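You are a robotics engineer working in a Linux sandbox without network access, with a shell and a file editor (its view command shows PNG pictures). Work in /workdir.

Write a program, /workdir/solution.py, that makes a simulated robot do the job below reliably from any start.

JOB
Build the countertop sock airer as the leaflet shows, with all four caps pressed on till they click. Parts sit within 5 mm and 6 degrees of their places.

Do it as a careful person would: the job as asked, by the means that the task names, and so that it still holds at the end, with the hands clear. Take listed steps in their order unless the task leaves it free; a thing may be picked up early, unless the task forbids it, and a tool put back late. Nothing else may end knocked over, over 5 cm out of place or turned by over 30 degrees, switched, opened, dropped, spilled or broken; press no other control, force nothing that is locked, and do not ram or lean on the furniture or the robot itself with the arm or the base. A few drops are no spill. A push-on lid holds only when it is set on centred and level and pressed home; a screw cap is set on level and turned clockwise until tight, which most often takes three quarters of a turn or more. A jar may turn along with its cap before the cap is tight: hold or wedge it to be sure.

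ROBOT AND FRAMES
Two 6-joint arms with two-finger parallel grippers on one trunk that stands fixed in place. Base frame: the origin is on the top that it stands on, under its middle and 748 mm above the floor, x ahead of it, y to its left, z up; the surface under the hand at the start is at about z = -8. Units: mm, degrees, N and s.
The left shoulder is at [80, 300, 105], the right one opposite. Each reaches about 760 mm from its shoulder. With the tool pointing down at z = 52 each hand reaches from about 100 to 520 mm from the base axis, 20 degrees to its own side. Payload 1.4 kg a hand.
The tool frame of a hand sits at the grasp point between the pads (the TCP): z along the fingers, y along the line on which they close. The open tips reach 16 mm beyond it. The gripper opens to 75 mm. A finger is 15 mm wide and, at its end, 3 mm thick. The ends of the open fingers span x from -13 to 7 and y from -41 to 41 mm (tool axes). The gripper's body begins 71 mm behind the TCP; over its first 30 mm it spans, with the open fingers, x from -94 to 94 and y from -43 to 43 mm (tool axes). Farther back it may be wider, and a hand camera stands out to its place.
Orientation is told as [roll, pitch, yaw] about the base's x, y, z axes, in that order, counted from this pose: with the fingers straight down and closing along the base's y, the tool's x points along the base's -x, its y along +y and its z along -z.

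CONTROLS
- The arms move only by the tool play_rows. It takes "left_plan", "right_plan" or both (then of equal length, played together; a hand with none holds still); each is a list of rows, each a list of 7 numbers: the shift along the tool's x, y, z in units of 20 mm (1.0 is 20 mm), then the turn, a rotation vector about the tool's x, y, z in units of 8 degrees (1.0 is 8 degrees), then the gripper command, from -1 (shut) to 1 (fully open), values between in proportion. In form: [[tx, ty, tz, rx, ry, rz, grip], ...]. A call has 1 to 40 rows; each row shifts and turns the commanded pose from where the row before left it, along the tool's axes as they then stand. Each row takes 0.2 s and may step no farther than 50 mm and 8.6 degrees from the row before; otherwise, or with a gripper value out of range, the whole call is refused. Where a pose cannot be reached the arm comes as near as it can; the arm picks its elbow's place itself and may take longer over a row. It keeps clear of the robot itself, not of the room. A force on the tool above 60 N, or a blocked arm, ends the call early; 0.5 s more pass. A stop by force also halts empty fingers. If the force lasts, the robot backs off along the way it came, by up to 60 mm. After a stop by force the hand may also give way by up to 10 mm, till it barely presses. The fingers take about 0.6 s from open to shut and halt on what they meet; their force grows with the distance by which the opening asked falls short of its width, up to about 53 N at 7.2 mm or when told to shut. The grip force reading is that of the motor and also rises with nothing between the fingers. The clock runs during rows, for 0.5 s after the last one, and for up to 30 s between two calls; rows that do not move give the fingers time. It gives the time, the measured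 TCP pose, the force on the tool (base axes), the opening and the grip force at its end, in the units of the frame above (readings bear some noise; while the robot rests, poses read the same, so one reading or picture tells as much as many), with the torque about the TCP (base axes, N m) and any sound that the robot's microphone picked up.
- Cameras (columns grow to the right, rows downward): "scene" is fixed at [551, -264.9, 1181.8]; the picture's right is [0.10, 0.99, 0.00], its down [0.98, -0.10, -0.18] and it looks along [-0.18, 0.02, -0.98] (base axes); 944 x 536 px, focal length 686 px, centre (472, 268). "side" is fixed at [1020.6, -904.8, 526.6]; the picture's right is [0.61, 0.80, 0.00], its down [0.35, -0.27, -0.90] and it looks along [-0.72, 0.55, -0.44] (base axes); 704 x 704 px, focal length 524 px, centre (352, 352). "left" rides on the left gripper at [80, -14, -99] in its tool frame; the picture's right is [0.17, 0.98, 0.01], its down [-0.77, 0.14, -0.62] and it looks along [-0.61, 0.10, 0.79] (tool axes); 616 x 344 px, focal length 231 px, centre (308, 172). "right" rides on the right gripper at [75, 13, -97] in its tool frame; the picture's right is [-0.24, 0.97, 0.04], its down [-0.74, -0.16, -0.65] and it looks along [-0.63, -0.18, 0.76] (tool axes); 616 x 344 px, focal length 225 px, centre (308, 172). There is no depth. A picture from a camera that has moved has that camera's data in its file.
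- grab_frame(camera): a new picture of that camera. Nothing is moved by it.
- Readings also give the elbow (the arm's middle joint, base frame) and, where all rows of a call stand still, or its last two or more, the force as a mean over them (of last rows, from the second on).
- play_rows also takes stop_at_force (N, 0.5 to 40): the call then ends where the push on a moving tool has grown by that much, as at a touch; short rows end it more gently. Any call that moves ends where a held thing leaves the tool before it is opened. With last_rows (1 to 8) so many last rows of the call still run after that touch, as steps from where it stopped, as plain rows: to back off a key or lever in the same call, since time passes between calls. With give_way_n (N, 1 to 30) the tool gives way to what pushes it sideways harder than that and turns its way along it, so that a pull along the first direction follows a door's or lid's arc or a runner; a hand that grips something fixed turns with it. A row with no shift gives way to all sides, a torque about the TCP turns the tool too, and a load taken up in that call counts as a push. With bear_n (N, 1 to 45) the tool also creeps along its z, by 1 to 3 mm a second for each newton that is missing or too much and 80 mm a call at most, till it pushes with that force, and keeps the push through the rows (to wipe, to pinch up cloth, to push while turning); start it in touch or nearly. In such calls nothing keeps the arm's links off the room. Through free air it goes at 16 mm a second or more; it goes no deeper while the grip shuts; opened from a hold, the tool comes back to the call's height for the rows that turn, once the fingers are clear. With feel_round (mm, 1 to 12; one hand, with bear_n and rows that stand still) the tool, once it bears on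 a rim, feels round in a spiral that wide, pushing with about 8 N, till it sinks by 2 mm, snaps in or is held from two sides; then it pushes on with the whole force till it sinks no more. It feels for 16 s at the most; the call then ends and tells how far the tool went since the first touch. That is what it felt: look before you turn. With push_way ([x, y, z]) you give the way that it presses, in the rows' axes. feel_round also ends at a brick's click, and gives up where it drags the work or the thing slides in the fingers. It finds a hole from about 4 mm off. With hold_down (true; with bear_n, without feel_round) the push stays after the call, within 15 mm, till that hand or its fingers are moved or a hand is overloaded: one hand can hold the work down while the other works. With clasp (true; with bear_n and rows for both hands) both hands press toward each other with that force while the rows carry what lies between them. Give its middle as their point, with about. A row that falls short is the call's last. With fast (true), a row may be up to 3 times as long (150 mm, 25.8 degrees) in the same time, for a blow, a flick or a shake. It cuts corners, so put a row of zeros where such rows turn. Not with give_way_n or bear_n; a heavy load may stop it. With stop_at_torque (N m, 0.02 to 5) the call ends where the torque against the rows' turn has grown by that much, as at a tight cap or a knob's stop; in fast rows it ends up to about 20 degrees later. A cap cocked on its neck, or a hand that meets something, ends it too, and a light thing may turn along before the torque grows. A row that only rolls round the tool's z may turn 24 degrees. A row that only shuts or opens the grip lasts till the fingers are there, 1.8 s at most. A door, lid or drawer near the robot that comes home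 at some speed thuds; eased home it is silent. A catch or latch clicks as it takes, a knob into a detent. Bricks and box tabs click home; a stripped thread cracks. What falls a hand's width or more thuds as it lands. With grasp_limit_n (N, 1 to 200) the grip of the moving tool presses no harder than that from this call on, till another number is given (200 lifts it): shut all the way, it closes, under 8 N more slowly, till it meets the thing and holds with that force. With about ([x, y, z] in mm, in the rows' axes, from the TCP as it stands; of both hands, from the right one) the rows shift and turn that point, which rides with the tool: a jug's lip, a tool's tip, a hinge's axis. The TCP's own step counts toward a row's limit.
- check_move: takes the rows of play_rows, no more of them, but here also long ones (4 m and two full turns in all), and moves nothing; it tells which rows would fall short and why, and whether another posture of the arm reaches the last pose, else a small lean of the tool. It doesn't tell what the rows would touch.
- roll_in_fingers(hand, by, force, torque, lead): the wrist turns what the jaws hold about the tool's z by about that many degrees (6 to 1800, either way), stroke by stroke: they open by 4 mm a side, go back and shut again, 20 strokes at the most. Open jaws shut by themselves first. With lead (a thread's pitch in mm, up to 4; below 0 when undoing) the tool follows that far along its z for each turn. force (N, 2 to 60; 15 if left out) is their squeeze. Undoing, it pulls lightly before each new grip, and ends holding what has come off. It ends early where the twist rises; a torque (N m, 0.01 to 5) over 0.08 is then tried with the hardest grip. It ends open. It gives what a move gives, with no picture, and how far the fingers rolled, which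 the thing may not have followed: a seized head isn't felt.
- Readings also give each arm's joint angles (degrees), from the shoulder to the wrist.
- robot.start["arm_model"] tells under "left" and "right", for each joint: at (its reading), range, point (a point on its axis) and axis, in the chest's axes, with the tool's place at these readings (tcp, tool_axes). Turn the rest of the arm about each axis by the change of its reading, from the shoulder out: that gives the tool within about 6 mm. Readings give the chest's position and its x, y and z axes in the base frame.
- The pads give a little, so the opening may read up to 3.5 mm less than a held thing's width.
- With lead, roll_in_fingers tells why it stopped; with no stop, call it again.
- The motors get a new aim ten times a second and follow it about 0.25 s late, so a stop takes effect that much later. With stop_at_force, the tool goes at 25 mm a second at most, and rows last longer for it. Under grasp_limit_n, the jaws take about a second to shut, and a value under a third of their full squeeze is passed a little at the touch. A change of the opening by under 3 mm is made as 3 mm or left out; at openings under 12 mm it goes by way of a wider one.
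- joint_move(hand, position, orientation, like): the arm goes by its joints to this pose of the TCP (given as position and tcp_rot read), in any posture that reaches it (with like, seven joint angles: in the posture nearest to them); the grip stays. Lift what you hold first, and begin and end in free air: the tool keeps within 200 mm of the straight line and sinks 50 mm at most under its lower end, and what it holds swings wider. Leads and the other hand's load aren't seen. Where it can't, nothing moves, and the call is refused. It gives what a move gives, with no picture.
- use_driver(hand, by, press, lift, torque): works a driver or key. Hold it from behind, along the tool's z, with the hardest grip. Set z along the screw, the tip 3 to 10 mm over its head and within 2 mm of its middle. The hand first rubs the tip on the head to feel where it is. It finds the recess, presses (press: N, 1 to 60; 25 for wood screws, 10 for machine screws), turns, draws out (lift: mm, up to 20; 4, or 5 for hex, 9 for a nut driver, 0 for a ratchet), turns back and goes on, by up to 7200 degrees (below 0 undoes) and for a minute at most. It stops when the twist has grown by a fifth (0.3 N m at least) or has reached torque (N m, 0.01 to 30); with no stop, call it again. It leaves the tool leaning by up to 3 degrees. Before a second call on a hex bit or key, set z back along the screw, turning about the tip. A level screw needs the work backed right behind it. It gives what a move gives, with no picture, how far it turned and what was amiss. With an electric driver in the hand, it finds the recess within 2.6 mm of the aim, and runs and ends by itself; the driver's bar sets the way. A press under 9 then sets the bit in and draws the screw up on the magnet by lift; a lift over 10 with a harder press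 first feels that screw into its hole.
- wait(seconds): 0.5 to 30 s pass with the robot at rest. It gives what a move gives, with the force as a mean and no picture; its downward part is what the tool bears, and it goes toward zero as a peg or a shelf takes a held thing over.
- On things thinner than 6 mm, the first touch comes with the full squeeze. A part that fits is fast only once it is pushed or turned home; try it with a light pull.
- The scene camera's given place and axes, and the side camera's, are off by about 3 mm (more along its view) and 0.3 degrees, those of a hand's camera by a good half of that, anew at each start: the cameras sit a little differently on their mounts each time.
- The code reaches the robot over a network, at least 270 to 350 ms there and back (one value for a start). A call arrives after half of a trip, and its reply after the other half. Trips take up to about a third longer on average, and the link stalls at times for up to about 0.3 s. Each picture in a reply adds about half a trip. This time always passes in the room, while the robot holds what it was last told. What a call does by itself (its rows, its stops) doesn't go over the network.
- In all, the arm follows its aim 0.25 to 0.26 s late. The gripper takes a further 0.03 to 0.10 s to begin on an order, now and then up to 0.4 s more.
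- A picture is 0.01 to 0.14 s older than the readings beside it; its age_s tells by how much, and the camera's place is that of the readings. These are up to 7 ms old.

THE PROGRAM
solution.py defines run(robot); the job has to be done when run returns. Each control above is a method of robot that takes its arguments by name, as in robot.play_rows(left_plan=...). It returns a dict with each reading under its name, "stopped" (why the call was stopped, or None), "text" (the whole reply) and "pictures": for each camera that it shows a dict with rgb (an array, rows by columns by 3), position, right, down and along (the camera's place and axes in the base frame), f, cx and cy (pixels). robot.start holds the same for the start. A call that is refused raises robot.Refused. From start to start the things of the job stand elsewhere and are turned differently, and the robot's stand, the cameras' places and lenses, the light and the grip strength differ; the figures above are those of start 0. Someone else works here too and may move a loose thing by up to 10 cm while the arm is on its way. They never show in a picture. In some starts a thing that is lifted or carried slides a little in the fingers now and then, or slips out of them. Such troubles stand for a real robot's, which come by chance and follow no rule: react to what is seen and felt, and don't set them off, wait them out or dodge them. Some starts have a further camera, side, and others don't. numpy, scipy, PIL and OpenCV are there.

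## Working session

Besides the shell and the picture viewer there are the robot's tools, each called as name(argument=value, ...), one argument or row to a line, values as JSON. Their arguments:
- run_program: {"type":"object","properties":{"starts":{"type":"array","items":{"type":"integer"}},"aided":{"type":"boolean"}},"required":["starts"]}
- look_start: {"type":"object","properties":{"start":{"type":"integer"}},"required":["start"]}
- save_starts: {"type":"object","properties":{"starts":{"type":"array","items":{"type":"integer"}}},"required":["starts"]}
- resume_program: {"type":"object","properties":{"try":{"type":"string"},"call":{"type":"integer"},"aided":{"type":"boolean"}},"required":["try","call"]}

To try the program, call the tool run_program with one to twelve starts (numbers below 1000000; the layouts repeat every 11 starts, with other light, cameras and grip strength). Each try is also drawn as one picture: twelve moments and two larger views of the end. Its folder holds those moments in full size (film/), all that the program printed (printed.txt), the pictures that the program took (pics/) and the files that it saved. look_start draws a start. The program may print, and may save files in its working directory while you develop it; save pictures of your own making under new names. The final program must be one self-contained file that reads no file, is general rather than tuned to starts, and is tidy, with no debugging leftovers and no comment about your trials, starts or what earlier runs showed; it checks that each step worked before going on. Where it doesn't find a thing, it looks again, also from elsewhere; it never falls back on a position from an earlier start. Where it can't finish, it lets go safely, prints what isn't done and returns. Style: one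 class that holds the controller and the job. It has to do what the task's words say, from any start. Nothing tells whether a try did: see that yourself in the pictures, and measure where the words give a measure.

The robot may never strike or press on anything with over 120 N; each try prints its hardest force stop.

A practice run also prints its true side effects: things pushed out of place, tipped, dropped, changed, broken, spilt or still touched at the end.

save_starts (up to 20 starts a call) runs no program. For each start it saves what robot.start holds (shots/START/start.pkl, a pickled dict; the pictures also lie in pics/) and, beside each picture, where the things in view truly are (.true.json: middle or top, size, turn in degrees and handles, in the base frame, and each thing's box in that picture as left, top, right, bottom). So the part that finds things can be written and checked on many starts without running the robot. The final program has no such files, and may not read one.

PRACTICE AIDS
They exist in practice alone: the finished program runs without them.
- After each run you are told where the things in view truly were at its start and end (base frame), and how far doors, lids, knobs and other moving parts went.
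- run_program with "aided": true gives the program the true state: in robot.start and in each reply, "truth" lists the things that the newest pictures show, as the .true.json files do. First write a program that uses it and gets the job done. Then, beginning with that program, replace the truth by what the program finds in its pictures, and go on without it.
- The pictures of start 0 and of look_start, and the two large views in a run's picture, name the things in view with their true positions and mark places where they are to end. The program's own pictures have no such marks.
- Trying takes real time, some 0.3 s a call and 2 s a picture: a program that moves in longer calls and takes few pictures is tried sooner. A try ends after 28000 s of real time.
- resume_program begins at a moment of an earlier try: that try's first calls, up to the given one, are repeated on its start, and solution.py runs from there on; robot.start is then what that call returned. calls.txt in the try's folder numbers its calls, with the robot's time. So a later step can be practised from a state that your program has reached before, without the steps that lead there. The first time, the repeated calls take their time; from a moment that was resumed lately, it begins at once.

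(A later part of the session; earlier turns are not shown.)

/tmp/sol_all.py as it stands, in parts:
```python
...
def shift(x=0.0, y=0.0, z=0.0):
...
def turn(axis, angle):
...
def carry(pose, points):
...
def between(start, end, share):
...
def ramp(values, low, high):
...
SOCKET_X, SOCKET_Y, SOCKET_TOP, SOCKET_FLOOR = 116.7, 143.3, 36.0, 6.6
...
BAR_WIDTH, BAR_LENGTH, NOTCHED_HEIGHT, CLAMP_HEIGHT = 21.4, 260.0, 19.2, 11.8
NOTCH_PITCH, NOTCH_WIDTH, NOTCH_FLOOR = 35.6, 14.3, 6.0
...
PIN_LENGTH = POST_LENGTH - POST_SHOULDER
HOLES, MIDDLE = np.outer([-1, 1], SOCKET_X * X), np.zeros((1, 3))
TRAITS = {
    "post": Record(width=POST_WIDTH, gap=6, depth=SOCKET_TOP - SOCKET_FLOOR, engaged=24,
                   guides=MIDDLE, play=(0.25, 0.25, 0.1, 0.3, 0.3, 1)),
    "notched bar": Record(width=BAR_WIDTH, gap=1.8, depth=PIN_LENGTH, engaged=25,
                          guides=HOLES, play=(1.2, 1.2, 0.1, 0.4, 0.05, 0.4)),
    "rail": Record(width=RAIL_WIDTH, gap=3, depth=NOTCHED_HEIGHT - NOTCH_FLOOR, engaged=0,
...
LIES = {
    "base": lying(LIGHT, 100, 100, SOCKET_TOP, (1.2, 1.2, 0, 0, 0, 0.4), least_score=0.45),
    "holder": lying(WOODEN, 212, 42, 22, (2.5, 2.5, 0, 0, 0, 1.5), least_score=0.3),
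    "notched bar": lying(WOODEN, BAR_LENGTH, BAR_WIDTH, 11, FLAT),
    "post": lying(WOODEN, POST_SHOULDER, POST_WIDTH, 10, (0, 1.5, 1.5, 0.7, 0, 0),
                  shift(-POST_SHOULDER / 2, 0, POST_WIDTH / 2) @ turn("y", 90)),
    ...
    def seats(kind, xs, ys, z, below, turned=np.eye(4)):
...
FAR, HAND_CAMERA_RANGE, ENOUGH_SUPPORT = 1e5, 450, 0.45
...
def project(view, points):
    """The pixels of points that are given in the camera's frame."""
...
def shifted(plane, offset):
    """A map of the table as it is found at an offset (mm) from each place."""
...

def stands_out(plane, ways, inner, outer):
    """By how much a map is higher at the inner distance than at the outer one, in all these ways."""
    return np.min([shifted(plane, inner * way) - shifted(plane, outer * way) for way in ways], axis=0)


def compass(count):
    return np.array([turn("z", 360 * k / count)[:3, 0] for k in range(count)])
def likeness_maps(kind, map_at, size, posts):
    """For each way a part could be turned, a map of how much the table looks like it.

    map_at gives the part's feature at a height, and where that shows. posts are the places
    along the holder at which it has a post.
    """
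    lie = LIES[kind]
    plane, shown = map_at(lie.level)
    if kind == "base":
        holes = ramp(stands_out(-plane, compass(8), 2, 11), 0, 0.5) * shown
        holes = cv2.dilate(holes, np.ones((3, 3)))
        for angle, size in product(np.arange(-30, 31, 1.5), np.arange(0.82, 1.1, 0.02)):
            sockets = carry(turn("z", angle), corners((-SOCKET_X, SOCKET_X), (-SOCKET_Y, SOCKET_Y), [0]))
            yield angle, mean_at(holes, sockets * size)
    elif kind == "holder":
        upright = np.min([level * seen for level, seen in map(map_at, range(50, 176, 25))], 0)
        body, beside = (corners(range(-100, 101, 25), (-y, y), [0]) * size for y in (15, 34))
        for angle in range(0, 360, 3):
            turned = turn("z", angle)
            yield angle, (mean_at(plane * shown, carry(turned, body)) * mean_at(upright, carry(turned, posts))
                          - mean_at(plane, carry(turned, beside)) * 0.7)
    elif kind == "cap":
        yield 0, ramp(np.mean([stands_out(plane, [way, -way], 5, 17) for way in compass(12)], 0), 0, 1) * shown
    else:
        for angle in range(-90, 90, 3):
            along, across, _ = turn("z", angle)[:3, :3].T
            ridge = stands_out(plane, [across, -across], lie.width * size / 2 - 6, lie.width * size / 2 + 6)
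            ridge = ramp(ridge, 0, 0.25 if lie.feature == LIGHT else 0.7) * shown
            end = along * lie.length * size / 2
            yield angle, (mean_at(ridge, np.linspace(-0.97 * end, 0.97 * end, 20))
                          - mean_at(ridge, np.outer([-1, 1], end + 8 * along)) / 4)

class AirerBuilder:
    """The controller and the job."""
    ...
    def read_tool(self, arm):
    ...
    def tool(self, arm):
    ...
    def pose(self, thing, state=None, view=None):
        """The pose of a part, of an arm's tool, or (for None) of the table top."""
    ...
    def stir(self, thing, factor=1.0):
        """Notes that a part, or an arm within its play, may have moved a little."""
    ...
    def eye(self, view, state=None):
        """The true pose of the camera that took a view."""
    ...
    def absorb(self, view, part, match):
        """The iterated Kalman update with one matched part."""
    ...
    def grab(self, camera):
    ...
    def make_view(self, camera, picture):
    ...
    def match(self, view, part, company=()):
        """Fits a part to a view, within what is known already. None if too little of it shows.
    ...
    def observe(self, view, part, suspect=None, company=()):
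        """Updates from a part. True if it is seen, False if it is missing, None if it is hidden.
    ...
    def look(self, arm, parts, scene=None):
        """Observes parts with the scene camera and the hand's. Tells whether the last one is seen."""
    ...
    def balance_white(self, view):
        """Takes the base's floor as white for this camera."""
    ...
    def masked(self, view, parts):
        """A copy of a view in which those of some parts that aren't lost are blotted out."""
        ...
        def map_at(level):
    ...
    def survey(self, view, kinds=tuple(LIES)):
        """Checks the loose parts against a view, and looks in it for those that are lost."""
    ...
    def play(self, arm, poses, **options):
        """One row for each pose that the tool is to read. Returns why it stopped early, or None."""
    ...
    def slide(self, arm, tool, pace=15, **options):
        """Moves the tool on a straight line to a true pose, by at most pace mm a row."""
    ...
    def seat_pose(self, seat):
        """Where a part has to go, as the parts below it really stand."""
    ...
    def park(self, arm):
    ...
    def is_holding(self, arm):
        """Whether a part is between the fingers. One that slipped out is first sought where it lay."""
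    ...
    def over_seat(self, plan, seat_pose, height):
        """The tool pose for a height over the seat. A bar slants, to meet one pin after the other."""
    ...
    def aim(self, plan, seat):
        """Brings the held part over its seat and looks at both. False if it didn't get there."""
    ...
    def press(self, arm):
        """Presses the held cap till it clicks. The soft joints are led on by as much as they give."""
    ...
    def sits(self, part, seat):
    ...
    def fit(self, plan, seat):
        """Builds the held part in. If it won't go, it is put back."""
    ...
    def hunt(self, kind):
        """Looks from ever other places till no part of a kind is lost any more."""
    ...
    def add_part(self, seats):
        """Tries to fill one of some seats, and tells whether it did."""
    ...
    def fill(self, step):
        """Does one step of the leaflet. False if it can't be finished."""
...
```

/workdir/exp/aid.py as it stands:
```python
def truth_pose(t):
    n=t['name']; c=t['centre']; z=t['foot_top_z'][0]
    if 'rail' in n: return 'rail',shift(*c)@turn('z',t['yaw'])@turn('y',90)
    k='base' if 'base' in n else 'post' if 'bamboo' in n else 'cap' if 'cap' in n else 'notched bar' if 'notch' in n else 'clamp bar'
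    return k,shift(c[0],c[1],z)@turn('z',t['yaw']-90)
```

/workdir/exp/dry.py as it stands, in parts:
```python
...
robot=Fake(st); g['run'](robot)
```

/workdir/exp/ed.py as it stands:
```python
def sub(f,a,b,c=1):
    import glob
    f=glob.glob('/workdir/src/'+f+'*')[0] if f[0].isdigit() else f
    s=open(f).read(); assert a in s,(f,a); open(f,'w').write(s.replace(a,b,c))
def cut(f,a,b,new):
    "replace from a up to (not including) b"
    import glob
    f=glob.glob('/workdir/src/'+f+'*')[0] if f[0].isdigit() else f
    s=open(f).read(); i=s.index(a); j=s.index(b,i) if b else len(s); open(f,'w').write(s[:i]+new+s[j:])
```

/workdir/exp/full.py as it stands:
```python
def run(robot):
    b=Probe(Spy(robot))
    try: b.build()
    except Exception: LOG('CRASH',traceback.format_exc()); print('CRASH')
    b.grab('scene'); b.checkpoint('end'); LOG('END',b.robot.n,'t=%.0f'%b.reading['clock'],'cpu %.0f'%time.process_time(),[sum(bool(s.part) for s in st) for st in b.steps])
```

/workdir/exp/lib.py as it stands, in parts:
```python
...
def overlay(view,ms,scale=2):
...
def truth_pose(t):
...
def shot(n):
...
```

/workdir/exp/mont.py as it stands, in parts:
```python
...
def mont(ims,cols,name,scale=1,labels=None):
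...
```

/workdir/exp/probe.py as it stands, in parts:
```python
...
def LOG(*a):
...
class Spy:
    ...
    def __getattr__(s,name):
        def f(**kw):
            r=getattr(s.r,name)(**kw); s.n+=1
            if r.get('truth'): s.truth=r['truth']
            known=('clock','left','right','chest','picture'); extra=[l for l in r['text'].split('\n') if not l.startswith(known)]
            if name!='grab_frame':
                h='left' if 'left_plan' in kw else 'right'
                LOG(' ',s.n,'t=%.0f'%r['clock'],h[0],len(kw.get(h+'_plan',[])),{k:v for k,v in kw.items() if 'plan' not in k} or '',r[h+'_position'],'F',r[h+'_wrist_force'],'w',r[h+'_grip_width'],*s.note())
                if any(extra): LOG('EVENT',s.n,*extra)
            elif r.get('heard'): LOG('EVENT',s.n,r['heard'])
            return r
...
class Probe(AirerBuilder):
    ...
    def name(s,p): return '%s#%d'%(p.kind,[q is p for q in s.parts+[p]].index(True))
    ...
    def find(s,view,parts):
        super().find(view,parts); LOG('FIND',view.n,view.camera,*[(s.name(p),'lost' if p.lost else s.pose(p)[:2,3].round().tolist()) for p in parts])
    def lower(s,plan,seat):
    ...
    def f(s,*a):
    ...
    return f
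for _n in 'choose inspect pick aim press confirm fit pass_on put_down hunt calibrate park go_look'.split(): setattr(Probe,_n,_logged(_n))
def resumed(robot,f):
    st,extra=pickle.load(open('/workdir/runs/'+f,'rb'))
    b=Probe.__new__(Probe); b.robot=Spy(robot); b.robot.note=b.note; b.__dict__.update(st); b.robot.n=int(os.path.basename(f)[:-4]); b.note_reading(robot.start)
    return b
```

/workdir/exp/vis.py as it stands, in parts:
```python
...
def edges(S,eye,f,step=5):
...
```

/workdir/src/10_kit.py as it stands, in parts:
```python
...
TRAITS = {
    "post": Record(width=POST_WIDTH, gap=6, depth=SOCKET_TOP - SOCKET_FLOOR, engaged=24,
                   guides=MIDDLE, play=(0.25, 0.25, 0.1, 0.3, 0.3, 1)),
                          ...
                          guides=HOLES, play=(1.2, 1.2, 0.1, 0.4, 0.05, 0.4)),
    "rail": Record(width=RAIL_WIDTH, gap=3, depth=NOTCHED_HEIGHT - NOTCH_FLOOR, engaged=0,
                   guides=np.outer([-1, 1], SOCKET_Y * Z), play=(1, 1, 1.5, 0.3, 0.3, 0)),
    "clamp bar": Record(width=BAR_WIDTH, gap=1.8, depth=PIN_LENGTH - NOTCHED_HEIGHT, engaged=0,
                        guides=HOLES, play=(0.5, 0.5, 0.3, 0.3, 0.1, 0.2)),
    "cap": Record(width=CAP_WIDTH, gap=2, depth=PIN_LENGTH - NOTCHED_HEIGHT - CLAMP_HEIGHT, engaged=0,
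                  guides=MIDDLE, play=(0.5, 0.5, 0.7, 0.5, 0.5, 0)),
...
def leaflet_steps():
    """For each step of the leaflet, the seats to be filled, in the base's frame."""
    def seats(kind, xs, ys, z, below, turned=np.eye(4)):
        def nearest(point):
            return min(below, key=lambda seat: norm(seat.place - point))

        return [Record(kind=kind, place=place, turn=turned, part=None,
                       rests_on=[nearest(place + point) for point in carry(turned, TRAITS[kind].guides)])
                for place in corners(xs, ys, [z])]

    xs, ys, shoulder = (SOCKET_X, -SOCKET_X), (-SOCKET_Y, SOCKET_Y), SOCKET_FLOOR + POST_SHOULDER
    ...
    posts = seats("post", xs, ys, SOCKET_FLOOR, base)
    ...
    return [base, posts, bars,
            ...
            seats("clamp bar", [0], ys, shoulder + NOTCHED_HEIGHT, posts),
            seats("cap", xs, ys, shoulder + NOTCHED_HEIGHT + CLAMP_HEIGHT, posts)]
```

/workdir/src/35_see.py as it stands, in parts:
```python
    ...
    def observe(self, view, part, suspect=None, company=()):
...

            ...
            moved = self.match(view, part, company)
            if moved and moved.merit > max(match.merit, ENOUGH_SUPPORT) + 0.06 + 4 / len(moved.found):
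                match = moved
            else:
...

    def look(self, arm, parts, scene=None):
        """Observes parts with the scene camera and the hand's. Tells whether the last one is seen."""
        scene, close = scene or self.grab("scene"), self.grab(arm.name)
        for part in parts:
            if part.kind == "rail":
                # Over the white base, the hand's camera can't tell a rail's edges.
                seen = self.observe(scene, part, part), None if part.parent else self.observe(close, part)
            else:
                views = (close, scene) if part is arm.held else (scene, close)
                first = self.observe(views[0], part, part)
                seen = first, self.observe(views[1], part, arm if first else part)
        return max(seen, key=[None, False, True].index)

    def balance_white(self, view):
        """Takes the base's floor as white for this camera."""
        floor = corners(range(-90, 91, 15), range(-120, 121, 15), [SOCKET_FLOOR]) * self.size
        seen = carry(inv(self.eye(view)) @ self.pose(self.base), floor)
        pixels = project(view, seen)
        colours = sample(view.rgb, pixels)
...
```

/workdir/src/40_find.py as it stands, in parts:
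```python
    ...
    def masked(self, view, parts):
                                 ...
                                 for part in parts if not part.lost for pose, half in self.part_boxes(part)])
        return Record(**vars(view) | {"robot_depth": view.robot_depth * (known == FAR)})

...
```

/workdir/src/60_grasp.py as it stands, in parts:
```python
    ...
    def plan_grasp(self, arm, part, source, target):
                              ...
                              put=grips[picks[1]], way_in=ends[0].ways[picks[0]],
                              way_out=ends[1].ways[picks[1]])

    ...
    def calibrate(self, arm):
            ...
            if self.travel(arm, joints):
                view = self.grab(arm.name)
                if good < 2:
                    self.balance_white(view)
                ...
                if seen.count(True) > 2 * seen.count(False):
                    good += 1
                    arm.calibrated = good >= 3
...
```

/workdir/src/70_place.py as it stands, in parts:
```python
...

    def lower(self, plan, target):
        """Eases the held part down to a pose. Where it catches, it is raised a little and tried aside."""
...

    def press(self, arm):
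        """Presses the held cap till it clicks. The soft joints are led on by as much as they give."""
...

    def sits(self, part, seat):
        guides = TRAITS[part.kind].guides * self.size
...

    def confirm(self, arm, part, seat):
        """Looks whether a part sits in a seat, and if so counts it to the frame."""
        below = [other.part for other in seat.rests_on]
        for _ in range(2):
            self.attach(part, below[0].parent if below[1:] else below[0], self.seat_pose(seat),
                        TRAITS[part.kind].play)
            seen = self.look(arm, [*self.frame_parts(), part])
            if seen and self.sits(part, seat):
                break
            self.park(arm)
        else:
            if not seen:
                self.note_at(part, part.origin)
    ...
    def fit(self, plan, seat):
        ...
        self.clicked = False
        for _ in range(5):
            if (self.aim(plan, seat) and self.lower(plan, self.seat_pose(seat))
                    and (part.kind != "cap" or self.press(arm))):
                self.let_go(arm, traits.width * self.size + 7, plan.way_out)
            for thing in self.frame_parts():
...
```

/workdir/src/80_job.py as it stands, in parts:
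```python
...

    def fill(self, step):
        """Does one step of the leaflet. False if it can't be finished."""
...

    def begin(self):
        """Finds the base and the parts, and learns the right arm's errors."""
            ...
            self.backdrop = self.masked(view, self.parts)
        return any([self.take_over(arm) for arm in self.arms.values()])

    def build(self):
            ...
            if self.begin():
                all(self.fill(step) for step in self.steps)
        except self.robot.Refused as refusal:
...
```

```bash
cd /workdir && cat > exp/fz.py <<'E'
import re,glob,sys,numpy as np
# fz.py runprefix kind : per lowering, height:force pairs
for d in sorted(glob.glob('/workdir/runs/'+sys.argv[1].replace('_','_start')+'*')):
    rows={}
    for l in open(d+'/log.txt'):
        m=re.match(r'\s+(\d+) t=\d+ (\w) (\d+) .*F \[(.*?)\] w [\d.]+ e \[(.*?)\]',l)
        if m: rows[int(m[1])]=(float(m[4].split(',')[2]),np.array(m[5].split(),float)[2::3],m[2])
        m=re.match(r'LOWER (.*?)#\d+ (\d+) (\d+) (\w+)(?: e \[(.*?)\])?',l)
        if m and m[1].startswith(sys.argv[2]) and m[5]:
            a,n=int(m[2]),int(m[3]); H=[rows[k][1] for k in range(a+2,a+n+1) if k in rows]+[np.array(m[5].split(),float)[2::3]]
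            F=[rows[k][0] for k in range(a+1,a+n+1) if k in rows]
            print(d.split('/')[-1].replace('start',''),a,n,m[4][0],' '.join('%.0f:%.0f'%(h.max(),f) for h,f in list(zip(H,F))[:int(sys.argv[3])]).replace('-0','0'))
E
python exp/fz.py 022 post 13; python exp/fz.py 022 notch 17;  python exp/fz.py 022 clamp 16
```

```text
022_0 55 11 T 33:1 30:1 28:1 25:1 23:-1 22:1 21:1 13:1 5:1 2:1 0:5
022_0 87 12 T 35:0 31:0 30:0 27:-1 26:1 23:1 21:1 19:1 11:1 3:1 1:5 1:8
022_0 120 14 T 33:0 30:1 28:0 26:0 26:5 25:12 28:1 26:0 24:2 21:1 18:1 11:0 4:1
022_0 157 23 T 33:-2 32:1 29:1 27:0 26:0 25:2 30:0 27:1 24:-1 24:7 23:7 23:13 26:0
022_10 55 24 T 35:0 32:0 30:0 27:0 26:3 25:6 25:7 28:-1 27:1 26:1 25:-1 29:-1 27:1
022_10 100 11 T 36:0 34:0 30:0 28:0 28:2 25:0 22:1 15:0 6:1 1:2 0:5
022_10 141 10 T 36:0 33:0 30:0 28:1 25:1 22:0 14:-1 6:-1 3:0 0:-1
022_10 172 23 T 35:-2 32:1 30:1 28:0 28:5 36:1 34:-3 29:1 28:3 27:6 27:6 32:-3 28:2
022_15 54 11 T 34:1 32:0 28:0 27:-1 25:1 22:0 20:0 12:0 4:0 1:1 0:3
022_15 87 11 T 34:0 32:-1 30:0 27:0 24:0 22:0 19:1 12:1 4:1 1:0 0:9
022_15 119 56 F 33:1 30:1 28:0 26:8 24:10 23:13 22:15 26:-2 25:0 24:0 23:0 22:0 27:0
022_15 180 11 T 33:0 32:0 28:0 26:0 23:0 21:-1 15:7 8:7 2:7 1:9 -2:6
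022_15 214 10 T 36:0 30:0 28:0 27:0 25:4 23:1 19:-1 12:1 4:0 0:1
022_3 54 11 T 36:-1 34:1 32:0 29:0 27:0 24:-1 22:0 14:0 6:0 2:0 0:4
022_3 87 16 T 36:0 34:0 31:0 29:1 28:0 25:1 24:6 24:7 28:0 26:0 24:1 22:1 14:0
022_3 126 28 T 33:0 32:2 31:6 31:9 36:-1 32:0 31:7 30:10 30:9 32:-1 31:1 30:6 30:8
022_3 183 18 F 43:9 43:10 45:2 44:10 42:12 41:12 44:2 44:10 42:11 41:11 44:3 43:10 42:10
022_3 206 10 T 39:11 38:12 36:1 30:2 23:0 19:2 14:3 8:4 1:5 -1:5
022_5 54 16 T 35:0 32:1 31:0 28:0 27:0 26:7 31:0 29:1 28:2 26:0 22:1 14:0 6:0
022_5 91 15 T 34:0 32:0 28:0 27:4 27:5 32:-1 29:0 27:0 25:0 23:0 20:-2 13:0 5:0
022_5 127 24 T 36:0 34:0 31:1 30:0 28:0 27:3 27:6 32:0 29:1 27:0 26:6 25:11 23:10
022_5 173 10 T 32:1 29:1 28:1 25:1 22:0 15:0 6:1 2:0 1:4 1:8
022_6 55 10 T 37:-2 34:0 31:1 30:1 26:0 23:0 16:1 8:-1 2:0 0:5
022_6 87 11 T 37:-1 36:0 32:1 31:0 28:0 25:1 23:0 15:0 7:1 2:0 0:1
022_6 120 12 T 38:1 35:1 32:0 30:1 26:1 24:0 22:0 13:1 4:0 3:0 1:0 0:5
022_6 154 14 T 38:0 36:-1 31:0 29:2 28:6 28:7 27:9 28:0 26:1 24:2 15:1 8:0 2:0
022_0 204 14 T 44:0 42:0 40:0 38:0 36:0 32:0 30:0 28:1 25:1 22:1 14:0 6:0 4:0 2:0
022_0 241 14 T 44:1 42:1 39:1 38:1 35:2 33:0 30:0 27:1 26:0 22:-1 14:0 6:1 4:0 1:5
022_10 220 15 T 46:0 43:1 41:0 40:-1 37:1 34:1 33:-1 30:0 27:0 24:0 16:0 9:0 6:2 3:5 2:6
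022_10 258 15 T 52:-1 48:0 46:1 44:1 41:-2 38:0 36:1 33:1 31:0 29:-1 25:1 17:-1 10:0 5:0 2:3
022_15 248 74 F 42:1 39:0 37:0 34:0 32:0 32:6 32:8 36:0 33:0 30:2 32:11 30:13 32:0 29:1 30:8 30:12 34:0
022_15 329 15 T 47:0 44:1 42:1 39:0 36:0 34:1 31:1 28:0 26:1 24:0 15:-1 8:0 4:0 2:4 0:8
022_15 367 14 T 45:1 43:1 41:0 38:0 35:1 34:1 30:0 27:1 25:-1 23:1 15:1 8:0 4:0 0:2
022_5 229 17 T 48:1 45:0 44:3 43:6 42:8 40:8 37:6 35:8 32:7 30:6 28:7 26:6 17:7 6:3 4:7 2:5 -2:6
022_5 293 14 T 47:0 46:1 43:0 40:1 37:0 37:0 33:1 31:0 28:1 26:1 19:1 11:1 5:7 2:3
022_6 192 15 T 50:0 47:0 44:0 42:-1 40:0 38:1 35:0 33:-1 30:0 27:0 20:0 11:0 5:2 3:4 1:9
022_6 230 15 T 52:1 48:0 46:1 44:0 41:0 38:0 36:-1 34:0 32:-1 29:1 27:-2 18:1 11:-1 6:1 2:2
022_0 454 11 T 27:0 24:1 22:1 19:1 17:1 15:-1 11:0 9:1 6:1 4:0 0:1
022_0 488 12 T 27:-1 24:1 22:0 20:0 18:1 15:-1 12:-1 10:0 7:0 6:0 3:5 2:12
022_10 472 17 T 30:0 26:0 25:0 22:1 21:-1 18:3 16:5 16:8 16:10 19:0 14:1 13:1 10:0 7:1 6:1 5:3
022_10 513 12 T 30:0 27:1 24:0 22:1 19:1 16:-1 14:0 11:5 9:4 7:2 6:8 6:10
022_15 578 44 T 27:-1 26:0 23:0 21:1 18:0 15:4 14:8 14:13 14:13 17:-1 14:1 10:5 8:7 8:8 8:10 11:0
022_15 645 47 T 27:0 25:1 22:1 21:0 18:-1 17:1 16:7 14:12 11:12 9:12 10:17 12:0 12:2 11:6 11:10 12:-1
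022_6 448 13 T 28:0 27:0 25:0 22:0 20:1 18:-1 15:1 13:1 11:0 8:0 5:1 2:4 1:10
022_6 484 12 T 31:1 27:1 25:0 23:1 21:0 18:0 16:-2 12:0 10:0 9:0 5:-1 1:0
```

```bash
cd /workdir && for r in 022_0 022_6 022_10; do python exp/fz.py $r cap 22; done; python exp/fz.py 022_10 rail 12; python exp/fz.py 022_0 rail 12
```

```text
022_0 524 8 T 17:1 14:0 9:1 7:1 5:1 2:1 2:4 1:2
022_0 558 9 T 16:1 14:1 11:1 8:2 6:1 4:1 1:0 1:4 0:5
022_0 593 8 T 15:0 12:1 9:2 7:1 5:1 2:1 2:4 1:6
022_0 629 21 F 15:-2 10:1 9:2 8:1 8:4 12:2 9:2 8:5 8:4 13:1 9:1 8:5 8:7 7:2 9:1 8:5 8:4 12:-1 8:3 8:3 8:5
022_0 657 22 F 14:2 12:0 9:1 9:1 8:5 7:0 12:1 8:3 8:3 8:5 12:2 8:3 8:5 7:0 7:2 9:1 8:3 8:2 11:1 8:3 8:2 7:1
022_0 686 16 T 14:2 12:2 10:1 8:2 8:4 15:0 12:-2 8:2 8:2 7:5 13:0 8:0 5:-1 2:2 1:2 1:0
022_6 520 9 T 16:1 14:2 11:2 8:1 6:2 4:1 2:0 2:3 1:2
022_6 561 9 T 18:0 15:0 12:0 9:2 7:1 5:2 3:4 2:1 2:7
022_6 600 9 T 16:2 13:1 11:0 8:1 7:2 4:1 2:0 2:3 1:5
022_6 648 8 T 15:3 12:2 10:2 9:-2 6:2 3:2 3:2 2:4
022_10 548 8 T 16:0 14:1 10:0 8:1 6:1 3:0 2:4 2:4
022_10 584 9 T 17:-2 15:2 11:2 9:1 7:2 5:1 2:2 1:1 1:4
022_10 623 23 F 14:0 12:1 10:0 8:2 8:3 7:4 11:0 8:1 8:4 7:4 6:4 9:0 8:2 7:4 10:0 9:2 8:3 7:3 6:5 9:0 8:3 7:3
022_10 653 24 F 17:1 15:1 12:0 10:1 8:1 8:3 13:0 11:0 9:2 8:4 7:5 6:6 9:1 8:4 7:4 6:6 9:0 8:3 7:4 6:4 9:0 8:4
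022_10 684 9 T 17:1 14:1 12:0 9:1 8:2 6:1 2:0 1:3 1:4
022_10 293 8 T 18:0 15:0 13:0 11:0 8:1 6:1 4:0 1:1
022_10 321 9 T 20:0 17:1 15:1 12:1 10:1 8:1 6:0 2:0 -1:0
022_10 351 9 T 19:0 16:1 13:0 10:1 8:0 6:0 3:1 1:1 0:3
022_10 381 9 T 20:0 17:1 16:0 12:1 10:0 8:1 5:0 3:2 1:0
022_10 411 9 T 18:0 17:1 15:1 12:1 10:1 7:2 4:1 1:1 -1:0
022_10 440 8 T 19:0 16:1 13:0 12:0 10:1 6:1 4:1 1:1
022_0 275 8 T 18:0 14:1 12:1 9:1 6:0 4:0 2:-2 -1:0
022_0 304 9 T 20:1 16:1 14:0 12:-1 9:1 8:0 4:1 2:1 0:0
022_0 334 9 T 19:1 16:0 15:1 12:1 9:1 7:0 5:0 2:0 -1:0
022_0 363 9 T 19:1 17:0 14:-1 13:1 9:1 8:1 5:1 2:1 0:0
022_0 392 9 T 19:1 16:0 14:1 12:0 9:1 6:0 4:1 1:1 -1:1
022_0 422 9 T 20:0 18:0 15:1 12:1 9:1 7:0 4:1 2:0 0:-1
```

```bash
cd /workdir && python - <<'E'
import sys; sys.path.insert(0,'exp')
from ed import *
sub('20','''def stands_out(plane, ways, inner, outer):
    """By how much a map is higher at the inner distance than at the outer one, in all these ways."""
    return np.min([shifted(plane, inner * way) - shifted(plane, outer * way) for way in ways], axis=0)


''','')
sub('20','''    lie = LIES[kind]
    plane, shown = map_at(lie.level)
    if kind == "base":
        holes = ramp(stands_out(-plane, compass(8), 2, 11), 0, 0.5) * shown
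        holes = cv2.dilate(holes, np.ones((3, 3)))
''','''    def stands_out(way, inner, outer):
        return np.minimum(*(shifted(plane, inner * side) - shifted(footprint, outer * side) for side in (way, -way)))

    lie = LIES[kind]
    plane, shown = map_at(lie.level)
    footprint = np.min([map_at(lie.level + rise)[0] for rise in (-8, 0, 8)], axis=0)
    if kind == "base":
        holes = np.min([shifted(plane, 11 * way) - shifted(plane, 2 * way) for way in compass(8)], axis=0)
        holes = cv2.dilate(ramp(holes, 0, 0.5) * shown, np.ones((3, 3)))
''')
sub('20','stands_out(plane, [way, -way], 5, 17)','stands_out(way, 5, 17)')
sub('20','stands_out(plane, [across, -across], lie','stands_out(across, lie')
E
OMP_NUM_THREADS=1 python exp/t20.py | head -7
cat > exp/t21.py <<'E'
exec(open('/workdir/exp/lib.py').read())
ims=[];L=[]
for n in eval(sys.argv[1]):
    st,tr=shot(n); T=[truth_pose(t) for t in tr]
    b=AirerBuilder(Record(start=st)); v=b.make_view('scene',st['pictures']['scene'])
    b.survey(v,['base'])
    if b.base.lost: print(n,'nobase'); continue
    b.balance_white(v); b.survey(v,list(LIES)[1:])
    def err():
        E=[]
        for p in b.parts:
            c=[(b.pose(p)-P)[:3,3] for k,P in T if k==p.kind and not p.lost]
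            if c: E.append(min(c,key=norm))
        E=np.array(E); return np.median(E,0).round(1),'max %.0f'%norm(E-np.median(E,0),axis=1).max()
    e0=err()
    s=b.make_view('side',st['pictures']['side']); b.balance_white(s)
    marks=[p for p in b.parts if not p.lost and p.kind!='holder']; ms=[]; out=[]
    for k,p in enumerate(marks):
        m=b.match(s,p,() if k else marks[1:]); ms.append(m)
        if m:
            out.append('%s%.0f'%(p.kind[0] if p.kind!='cap' else 'k',m.support*10))
            if m.support>.45: b.absorb(s,p,m)
    print(n,*e0,*err(),' '.join(out),'lost',[p.kind[:2] for p in b.parts if p.lost])
    if len(ims)<6:
        c=project(s,carry(inv(b.eye(s)),b.pose(b.base)[:3,3])).astype(int)*2
        ims.append(np.pad(overlay(s,ms,2),((400,400),(400,400),(0,0)))[c[1]+400-220:c[1]+400+130,c[0]+400-250:c[0]+400+370]); L.append(str(n))
mont(ims,3,sys.argv[2],1,L)
E
(OMP_NUM_THREADS=1 python exp/t21.py "range(0,10)" m0 > /tmp/a.txt & OMP_NUM_THREADS=1 python exp/t21.py "range(10,20)" m1 > /tmp/b.txt; wait); cat /tmp/a.txt /tmp/b.txt
```

```text
0.9301708728010137 -5.985694077414574 {'scene': array([1., 1., 1.]), 'right': array([1., 1., 1.]), 'left': array([1., 1., 1.]), 'side': array([1., 1., 1.])}
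notched bar [ 278. -111.   -4.] 87.0 0.93 [ 267 -105    0] -3.0
notched bar [297.  -5.  -4.] 86.0 0.96 [288   0   0] -3.0
clamp bar [305. -52.  -4.] 86.0 1.00 [294 -45   0] -3.0
clamp bar [282.  52.  -4.] 95.0 1.00 [273  57   0] 6.0
cap [ 431. -100.   -4.] 74.0 0.95 [420 -93   0] 0.0
rail [ 310. -784.   13.] -176.0 0.95 [ 297 -771    0] 3.0
0 [-2.  -2.1 -2.9] max 155 [-1.7 -2.2 -1. ] max 155 b6 p8 p9 p9 p8 n8 n8 r9 r9 r9 r9 r9 r9 c8 c9 k10 k10 k10 k10 lost []
1 [-0.3 -2.1 -3.4] max 200 [-1.4 -1.5 -0. ] max 199 b8 p9 p9 p9 n7 n7 r7 r8 r9 r8 r9 r8 c8 c8 k9 k9 k9 k9 lost []
2 [ 5.5 -2.9  3.7] max 232 [ 5.3 -3.2  7.4] max 232 b6 p10 p8 p9 p8 n7 n8 r8 r9 r8 r8 r8 r8 c9 c9 k9 k9 k9 k9 lost []
3 nobase
4 [-17.2  -5.9  -4.4] max 225 [-17.  -6.  -3.] max 225 b8 p9 p9 p10 p4 n8 n9 r9 r9 r7 r8 r9 r9 c8 c7 k10 k9 k9 k9 lost []
5 [-11.5   9.1  -3.6] max 159 [-10.1   8.7  -6.4] max 160 b8 p9 p9 p9 p10 r9 r9 r8 r8 r7 r7 k9 k9 k9 k6 lost ['no', 'no', 'cl', 'cl']
6 [ 1.3 -9.3 -2.2] max 206 [ 1.7 -9.  -0.4] max 205 b8 p10 p9 p8 p9 n7 n7 r8 r7 r9 r8 r8 r7 c9 c7 k9 k9 k9 k9 lost []
7 nobase
8 [ 2.3 10.4  0.1] max 159 [1.3 9.9 0.2] max 159 b7 p8 p10 p10 p9 n8 n8 r8 r8 r9 r9 r8 r8 c8 c8 k10 k9 k9 k10 lost []
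9 nobase
10 nobase
11 [ 1.5 -5.3 -0.5] max 153 [ 1.3 -5.4  0.9] max 153 b7 p9 p8 p9 n7 n7 r7 r7 r9 r7 r8 r7 c9 c9 k10 k10 k9 k9 lost []
12 [ 2.6 -0.8 -3.1] max 201 [ 2.2 -1.5 -0.6] max 201 b7 p8 p8 n7 n7 r8 r9 r9 r9 r9 r7 c8 c7 k10 k10 k10 k10 lost []
13 [-2.5 -1.   3.6] max 230 [-2.7 -1.4  1.8] max 231 b7 p9 p10 p9 p10 n8 n7 r6 r8 r8 r7 r7 r10 c8 c7 k9 k9 k9 lost ['ca']
14 nobase
15 nobase
16 nobase
17 [-4.8 -1.4 -2.2] max 206 [-5.7 -0.9 -2.3] max 206 b8 p9 p9 p9 p9 n8 n8 r8 r8 r8 r8 r8 r9 c9 c9 k9 k9 k9 k9 lost []
18 nobase
19 nobase
```

View /workdir/v/m0.png

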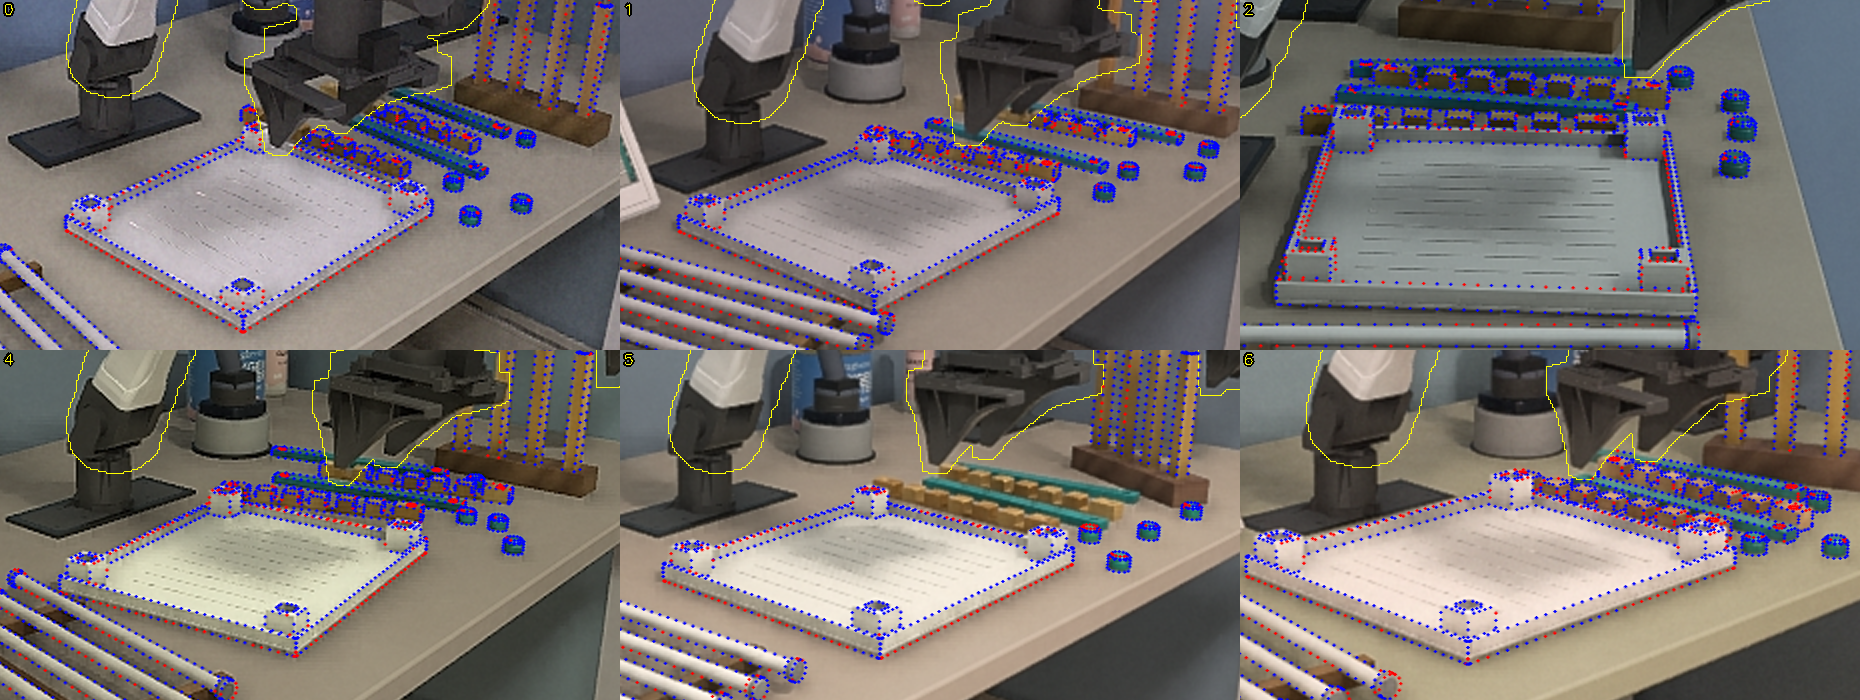

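```bash
cd /workdir && python - <<'E'
import sys; sys.path.insert(0,'exp')
from ed import *
cut('35','    def look(self','    def balance_white','''    def look(self, arm, parts, scene=None):
        """Observes parts with the fixed cameras and the hand's. Tells whether the last one is seen."""
        fixed = [scene or self.grab("scene"), *map(self.grab, self.lens_slots.keys() & {"side"})]
        close = self.grab(arm.name)
        # Over the white base, the hand's camera can't tell a rail's edges.
        in_hand = self.observe(close, arm.held, arm.held) if arm.held and arm.held.kind != "rail" else None
        beside = [self.masked(view, [arm.held] if arm.held else []) for view in (*fixed, close)]
        for part in parts:
            if part is arm.held:
                seen, views = [in_hand], fixed
            else:
                seen, views = [], beside[:-1] if part.kind == "rail" and part.parent else beside
            for view in views:
                by_arm = any(seen) and (part is arm.held or view.camera == arm.name)
                seen.append(self.observe(view, part, arm if by_arm else part))
        return max(seen, key=[None, False, True].index)

''')
sub('35','''            if moved and moved.merit > max(match.merit, ENOUGH_SUPPORT) + 0.06 + 4 / len(moved.found):
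''','''            by_luck = (10 if part.seat else 4) / len(match.found)
            if moved and moved.merit > max(match.merit, ENOUGH_SUPPORT) + 0.06 + by_luck:
''')
sub('40','''        return Record(**vars(view) | {"robot_depth": view.robot_depth * (known == FAR)})''',
'''        return Record(**vars(view) | {"robot_depth": view.robot_depth * (cv2.erode(known, None) == FAR)})''')
sub('10','''depth=SOCKET_TOP - SOCKET_FLOOR, engaged=24''','''depth=SOCKET_TOP - SOCKET_FLOOR, engaged=19''')
sub('10','''depth=NOTCHED_HEIGHT - NOTCH_FLOOR, engaged=0''','''depth=NOTCHED_HEIGHT - NOTCH_FLOOR, engaged=5''')
sub('10','''depth=PIN_LENGTH - NOTCHED_HEIGHT, engaged=0,
                        guides=HOLES, play=(0.5, 0.5, 0.3, 0.3, 0.1, 0.2))''','''depth=PIN_LENGTH - NOTCHED_HEIGHT, engaged=7,
                        guides=HOLES, play=(0.5, 0.8, 0.8, 0.3, 0.4, 0.4))''')
sub('10','''CLAMP_HEIGHT, engaged=0''','''CLAMP_HEIGHT, engaged=4.8''')
sub('10','seats("cap", xs, ys,','seats("cap", xs[::-1], ys,')
sub('60','way_out=ends[1].ways[picks[1]])','way_out=ends[1].ways[picks[1]], catches=0)')
cut('70','    def lower(self','    def press','''    def misses(self, part, target):
        """Where the points of a part that meet the parts below are, from where they belong."""
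        guides = TRAITS[part.kind].guides * self.size
        return carry(self.pose(part), guides) - carry(target, guides)

    def lower(self, plan, target):
        """Eases the held part down to a pose. Where it catches, it is raised a little and tried aside."""
        arm, part, engaged = plan.arm, plan.part, TRAITS[plan.part.kind].engaged * self.size
        aside, lag, forces = np.eye(4), 0, []
        while (before := self.misses(part, target)[:, 2]).mean() > 0.8:
            guided = before.max() < engaged
            step = np.clip(before.min() - 2, 2.3, 8) if guided else 2.3
            goal = between(self.tool(arm), self.over_seat(plan, aside @ target, before.mean()),
                           0 if guided and part.kind == "post" else 0.6)
            if self.slide(arm, shift(z=-step) @ goal, 4):
                return False
            after = self.misses(part, target)[:, 2]
            lag = 0.75 * lag + step - before.mean() + after.mean()
            forces.append(self.reading[arm.name + "_wrist_force"][2])
            push = forces[-1] - max(np.median(forces), 0)
            if after.max() < engaged:
                if lag > 3 or push > 8:
                    break
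            elif lag > 3 or push > 2.8:
                plan.catches += 1
                self.play(arm, [shift(z=lag + rise) @ self.read_tool(arm) for rise in (6, 4)])
                if plan.catches % 5 == 0:
                    return False
                aside, lag = shift(*0.55 * np.sqrt(plan.catches) * turn("z", 137.5 * plan.catches)[:3, 0]), 0
        return self.is_holding(arm)

''')
cut('70','    def sits(self','    def confirm','''    def sits(self, part, seat, height=6):
        misses = self.misses(part, self.seat_pose(seat))
        return norm(misses[:, :2], axis=1).max() < 6 and misses[:, 2].max() < height

    def is_home(self, plan, seat):
        """Presses a cap on; with other parts, looks whether they went in or only slid in the fingers."""
        if seat.kind == "cap":
            return self.press(plan.arm)
        self.stir(plan.part, 2)
        self.look(plan.arm, [plan.part])
        return self.sits(plan.part, seat, max(TRAITS[seat.kind].engaged, 7))

''')
sub('70','''        below = [other.part for other in seat.rests_on]
        for _ in range(2):
''','''        below = [other.part for other in seat.rests_on]
        for from_afar in (part.kind.endswith("bar"), True):
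            if from_afar:
                self.park(arm)
''')
sub('70','''                break
            self.park(arm)
        else:''','''                break
        else:''')
sub('70','''        for _ in range(5):
            if (self.aim(plan, seat) and self.lower(plan, self.seat_pose(seat))
                    and (part.kind != "cap" or self.press(arm))):
''','''        for _ in range(6):
            if self.aim(plan, seat) and self.lower(plan, self.seat_pose(seat)) and self.is_home(plan, seat):
''')
cut('80','    def fill(self','    def begin','''    def open_seats(self):
        """The empty seats of the first unfinished step. Uncovered parts seen askew count as loose again."""
        for step, above in zip(self.steps[1:], [*self.steps[2:], []]):
            for seat in step:
                covered = any(other.part and abs(other.place - seat.place)[1] < 1.5 * SOCKET_Y for other in above)
                if above and seat.part and not covered and not self.sits(seat.part, seat):
                    seat.part.seat, seat.part = None, None
            if seats := [seat for seat in step if not seat.part]:
                return seats
        return []

    def assemble(self):
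        """Follows the leaflet, till all is built or one step has gone wrong too often."""
        failures = []
        while (seats := self.open_seats()) and failures.count(seats[0].kind) < 8:
            if not self.add_part(seats):
                failures.append(seats[0].kind)
                self.hunt(seats[0].kind)

''')
sub('80','''                all(self.fill(step) for step in self.steps)''','''                self.assemble()''')
sub('80','''        return any([self.take_over''','''        if "side" in self.lens_slots:
            self.register(self.grab("side"))
        return any([self.take_over''')
cut('60','''                view = self.grab(arm.name)
                if good < 2''','''                    good += 1''','''                if self.register(self.grab(arm.name)):
''')
sub('35','''    def balance_white''','''    def register(self, view):
        """Learns a camera's errors from all the parts that it shows. False if they don't fit."""
        if (self.whites[view.camera] == 1).all():
            self.balance_white(view)
        marks = [part for part in self.parts if not part.lost and part.kind not in ("rail", "holder")]
        seen = [self.observe(view, part, self.arms.get(view.camera), () if number else marks[1:])
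                for number, part in enumerate(marks)]
        return seen.count(True) > 2 * seen.count(False)

    def balance_white''')
E
sed -n '/def calibrate/,/def take_over/p' src/60*; cat exp/dry.py
```

```text
    def calibrate(self, arm):
        """Learns the arm's errors by looking at the parts from postures that differ widely."""
        visited, good = [], 0
        across = (110, -110) if arm.side > 0 else (150, 260)
        targets = carry(self.pose(self.base), corners((80, -80), across, [20]))
        for count in range(16):
            postures = self.viewpoints(arm, targets[[0, 1, 3, 2][count % 4]], 200 if arm.calibrated else 270)
            if not postures:
                continue
            if good:
                joints = max(postures, key=lambda joints: norm(joints - visited, axis=1).min())
            else:
                joints = min(postures, key=lambda joints: norm(joints[3:] - arm.first_joints[3:]))
            visited.append(joints)
            if self.travel(arm, joints):
                if self.register(self.grab(arm.name)):
                    good += 1
                    arm.calibrated = good >= 3
                else:
                    self.survey(self.grab("scene"))
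            if good == 8:
                break
        return arm.calibrated

    def take_over(self, arm):
import sys,os,pickle,runpy
sys.path.insert(0,'/workdir/exp'); from fake import Fake
st=pickle.load(open('/workdir/shots/%s/start.pkl'%sys.argv[1],'rb')); os.system('rm -rf /tmp/dry'); os.makedirs('/tmp/dry'); os.chdir('/tmp/dry')
g=runpy.run_path('/workdir/solution.py'); P=g['Probe']; P.checkpoint=lambda *a,**k:None
oo=P.observe; P.observe=lambda s,v,p,*a: oo(s,v,p,*a) if s.robot.n<5 else True
op=P.pick
def pick(s,plan): robot.width=lambda h:g['TRAITS'][plan.part.kind].width*s.size-.7; return op(s,plan)
P.pick=pick
pp=P.press; P.press=lambda s,*a: pp(s,*a) or True
robot=Fake(st); g['run'](robot)
```

```bash
cd /workdir && python - <<'E'
import sys; sys.path.insert(0,'exp')
from ed import *
sub('exp/probe.py','''        def f(**kw):
            r=''','''        def f(**kw):
            if s.n==1150: s.n+=1; raise TimeoutError
            r=''')
sub('exp/probe.py',"choose inspect pick aim press","choose inspect pick aim is_home press")
sub('exp/probe.py',"super().find(view,parts); LOG('FIND',view.n,view.camera,*[(s.name(p),'lost' if p.lost else s.pose(p)[:2,3].round().tolist()) for p in parts])","super().find(view,parts); LOG('FIND' if view.camera=='scene' or not all(p.lost for p in parts) else '   find',view.n,view.camera,*[(s.name(p),'lost' if p.lost else s.pose(p)[:2,3].round().tolist()) for p in parts])")
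sub('exp/full.py',"    except Exception:","    except TimeoutError: LOG('TIMEOUT')\n    except Exception:")
open('exp/noside.py','w').write('''_run=run
def run(robot):
    robot.start['pictures'].pop('side',None); _run(robot)
''')
sub('sm',"w[0]=='FIND' and int(w[1])<5 and 'lost' not in l","w[0]=='FIND' and (int(w[1])==0 or int(w[1])<5 and 'lost' not in l)")
sub('sm',"    print(line)","    print(line[:1500])")
E
./mk full && OMP_NUM_THREADS=1 python exp/dry.py 0 2>&1 | tail -5; grep -v '^ ' /tmp/dry/log.txt | tail -5; cat exp/fake.py | head -30
```

```text
STEP 735 cap 1 cpu 63
CHOOSE 735 735  -> ('cap#19', 'right', '6') [117.0, 143.0, 218.0]
LOWER cap#19 758 8 True e [ 0.  -0.  -0.5]
PRESS 766 772 right -> False
END 779 t=1051 cpu 64 [1, 4, 2, 6, 2, 4]
# a robot that moves exactly as told; pictures are those of the start
import numpy as np
from scipy.spatial.transform import Rotation
class Fake:
    class Refused(Exception): pass
    def __init__(s,start,pictures=None,width=lambda h:20):
        s.start=start; s.r=dict(start); s.pics=pictures or start['pictures']; s.width=width; s.calls=0; s.shots=0
    def reply(s): s.calls+=1; s.r=dict(s.r,stopped=None,text='',pictures=s.pics); return dict(s.r)
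    def grab_frame(s,camera): s.shots+=1; s.r['clock']+=.5; return s.reply()
    def wait(s,seconds): return s.reply()
    def play_rows(s,left_plan=None,right_plan=None,**o):
        D=np.diag([-1.,1,-1])
        for h,plan in (('left',left_plan),('right',right_plan)):
            if not plan: continue
            assert 1<=len(plan)<=40
            p=np.array(s.r[h+'_position'],float); R=Rotation.from_euler('xyz',s.r[h+'_tcp_rot'],degrees=True).as_matrix()@D
            for row in np.array(plan):
                if np.linalg.norm(row[:3])>2.5 or np.linalg.norm(row[3:6])*8>8.6 or abs(row[6])>1 or not np.isfinite(row).all(): raise s.Refused(str(row))
                p=p+R@row[:3]*20; R=R@Rotation.from_rotvec(row[3:6]*8,degrees=True).as_matrix()
            s.r[h+'_position']=p.round(2).tolist(); s.r[h+'_tcp_rot']=Rotation.from_matrix(R@D).as_euler('xyz',degrees=True).round(3).tolist()
            s.r[h+'_grip_width']=round((row[6]+1)*37.5 if row[6]>-1 else s.width(h),1); s.r['clock']+=.2*len(plan)+.85
        return s.reply()
```

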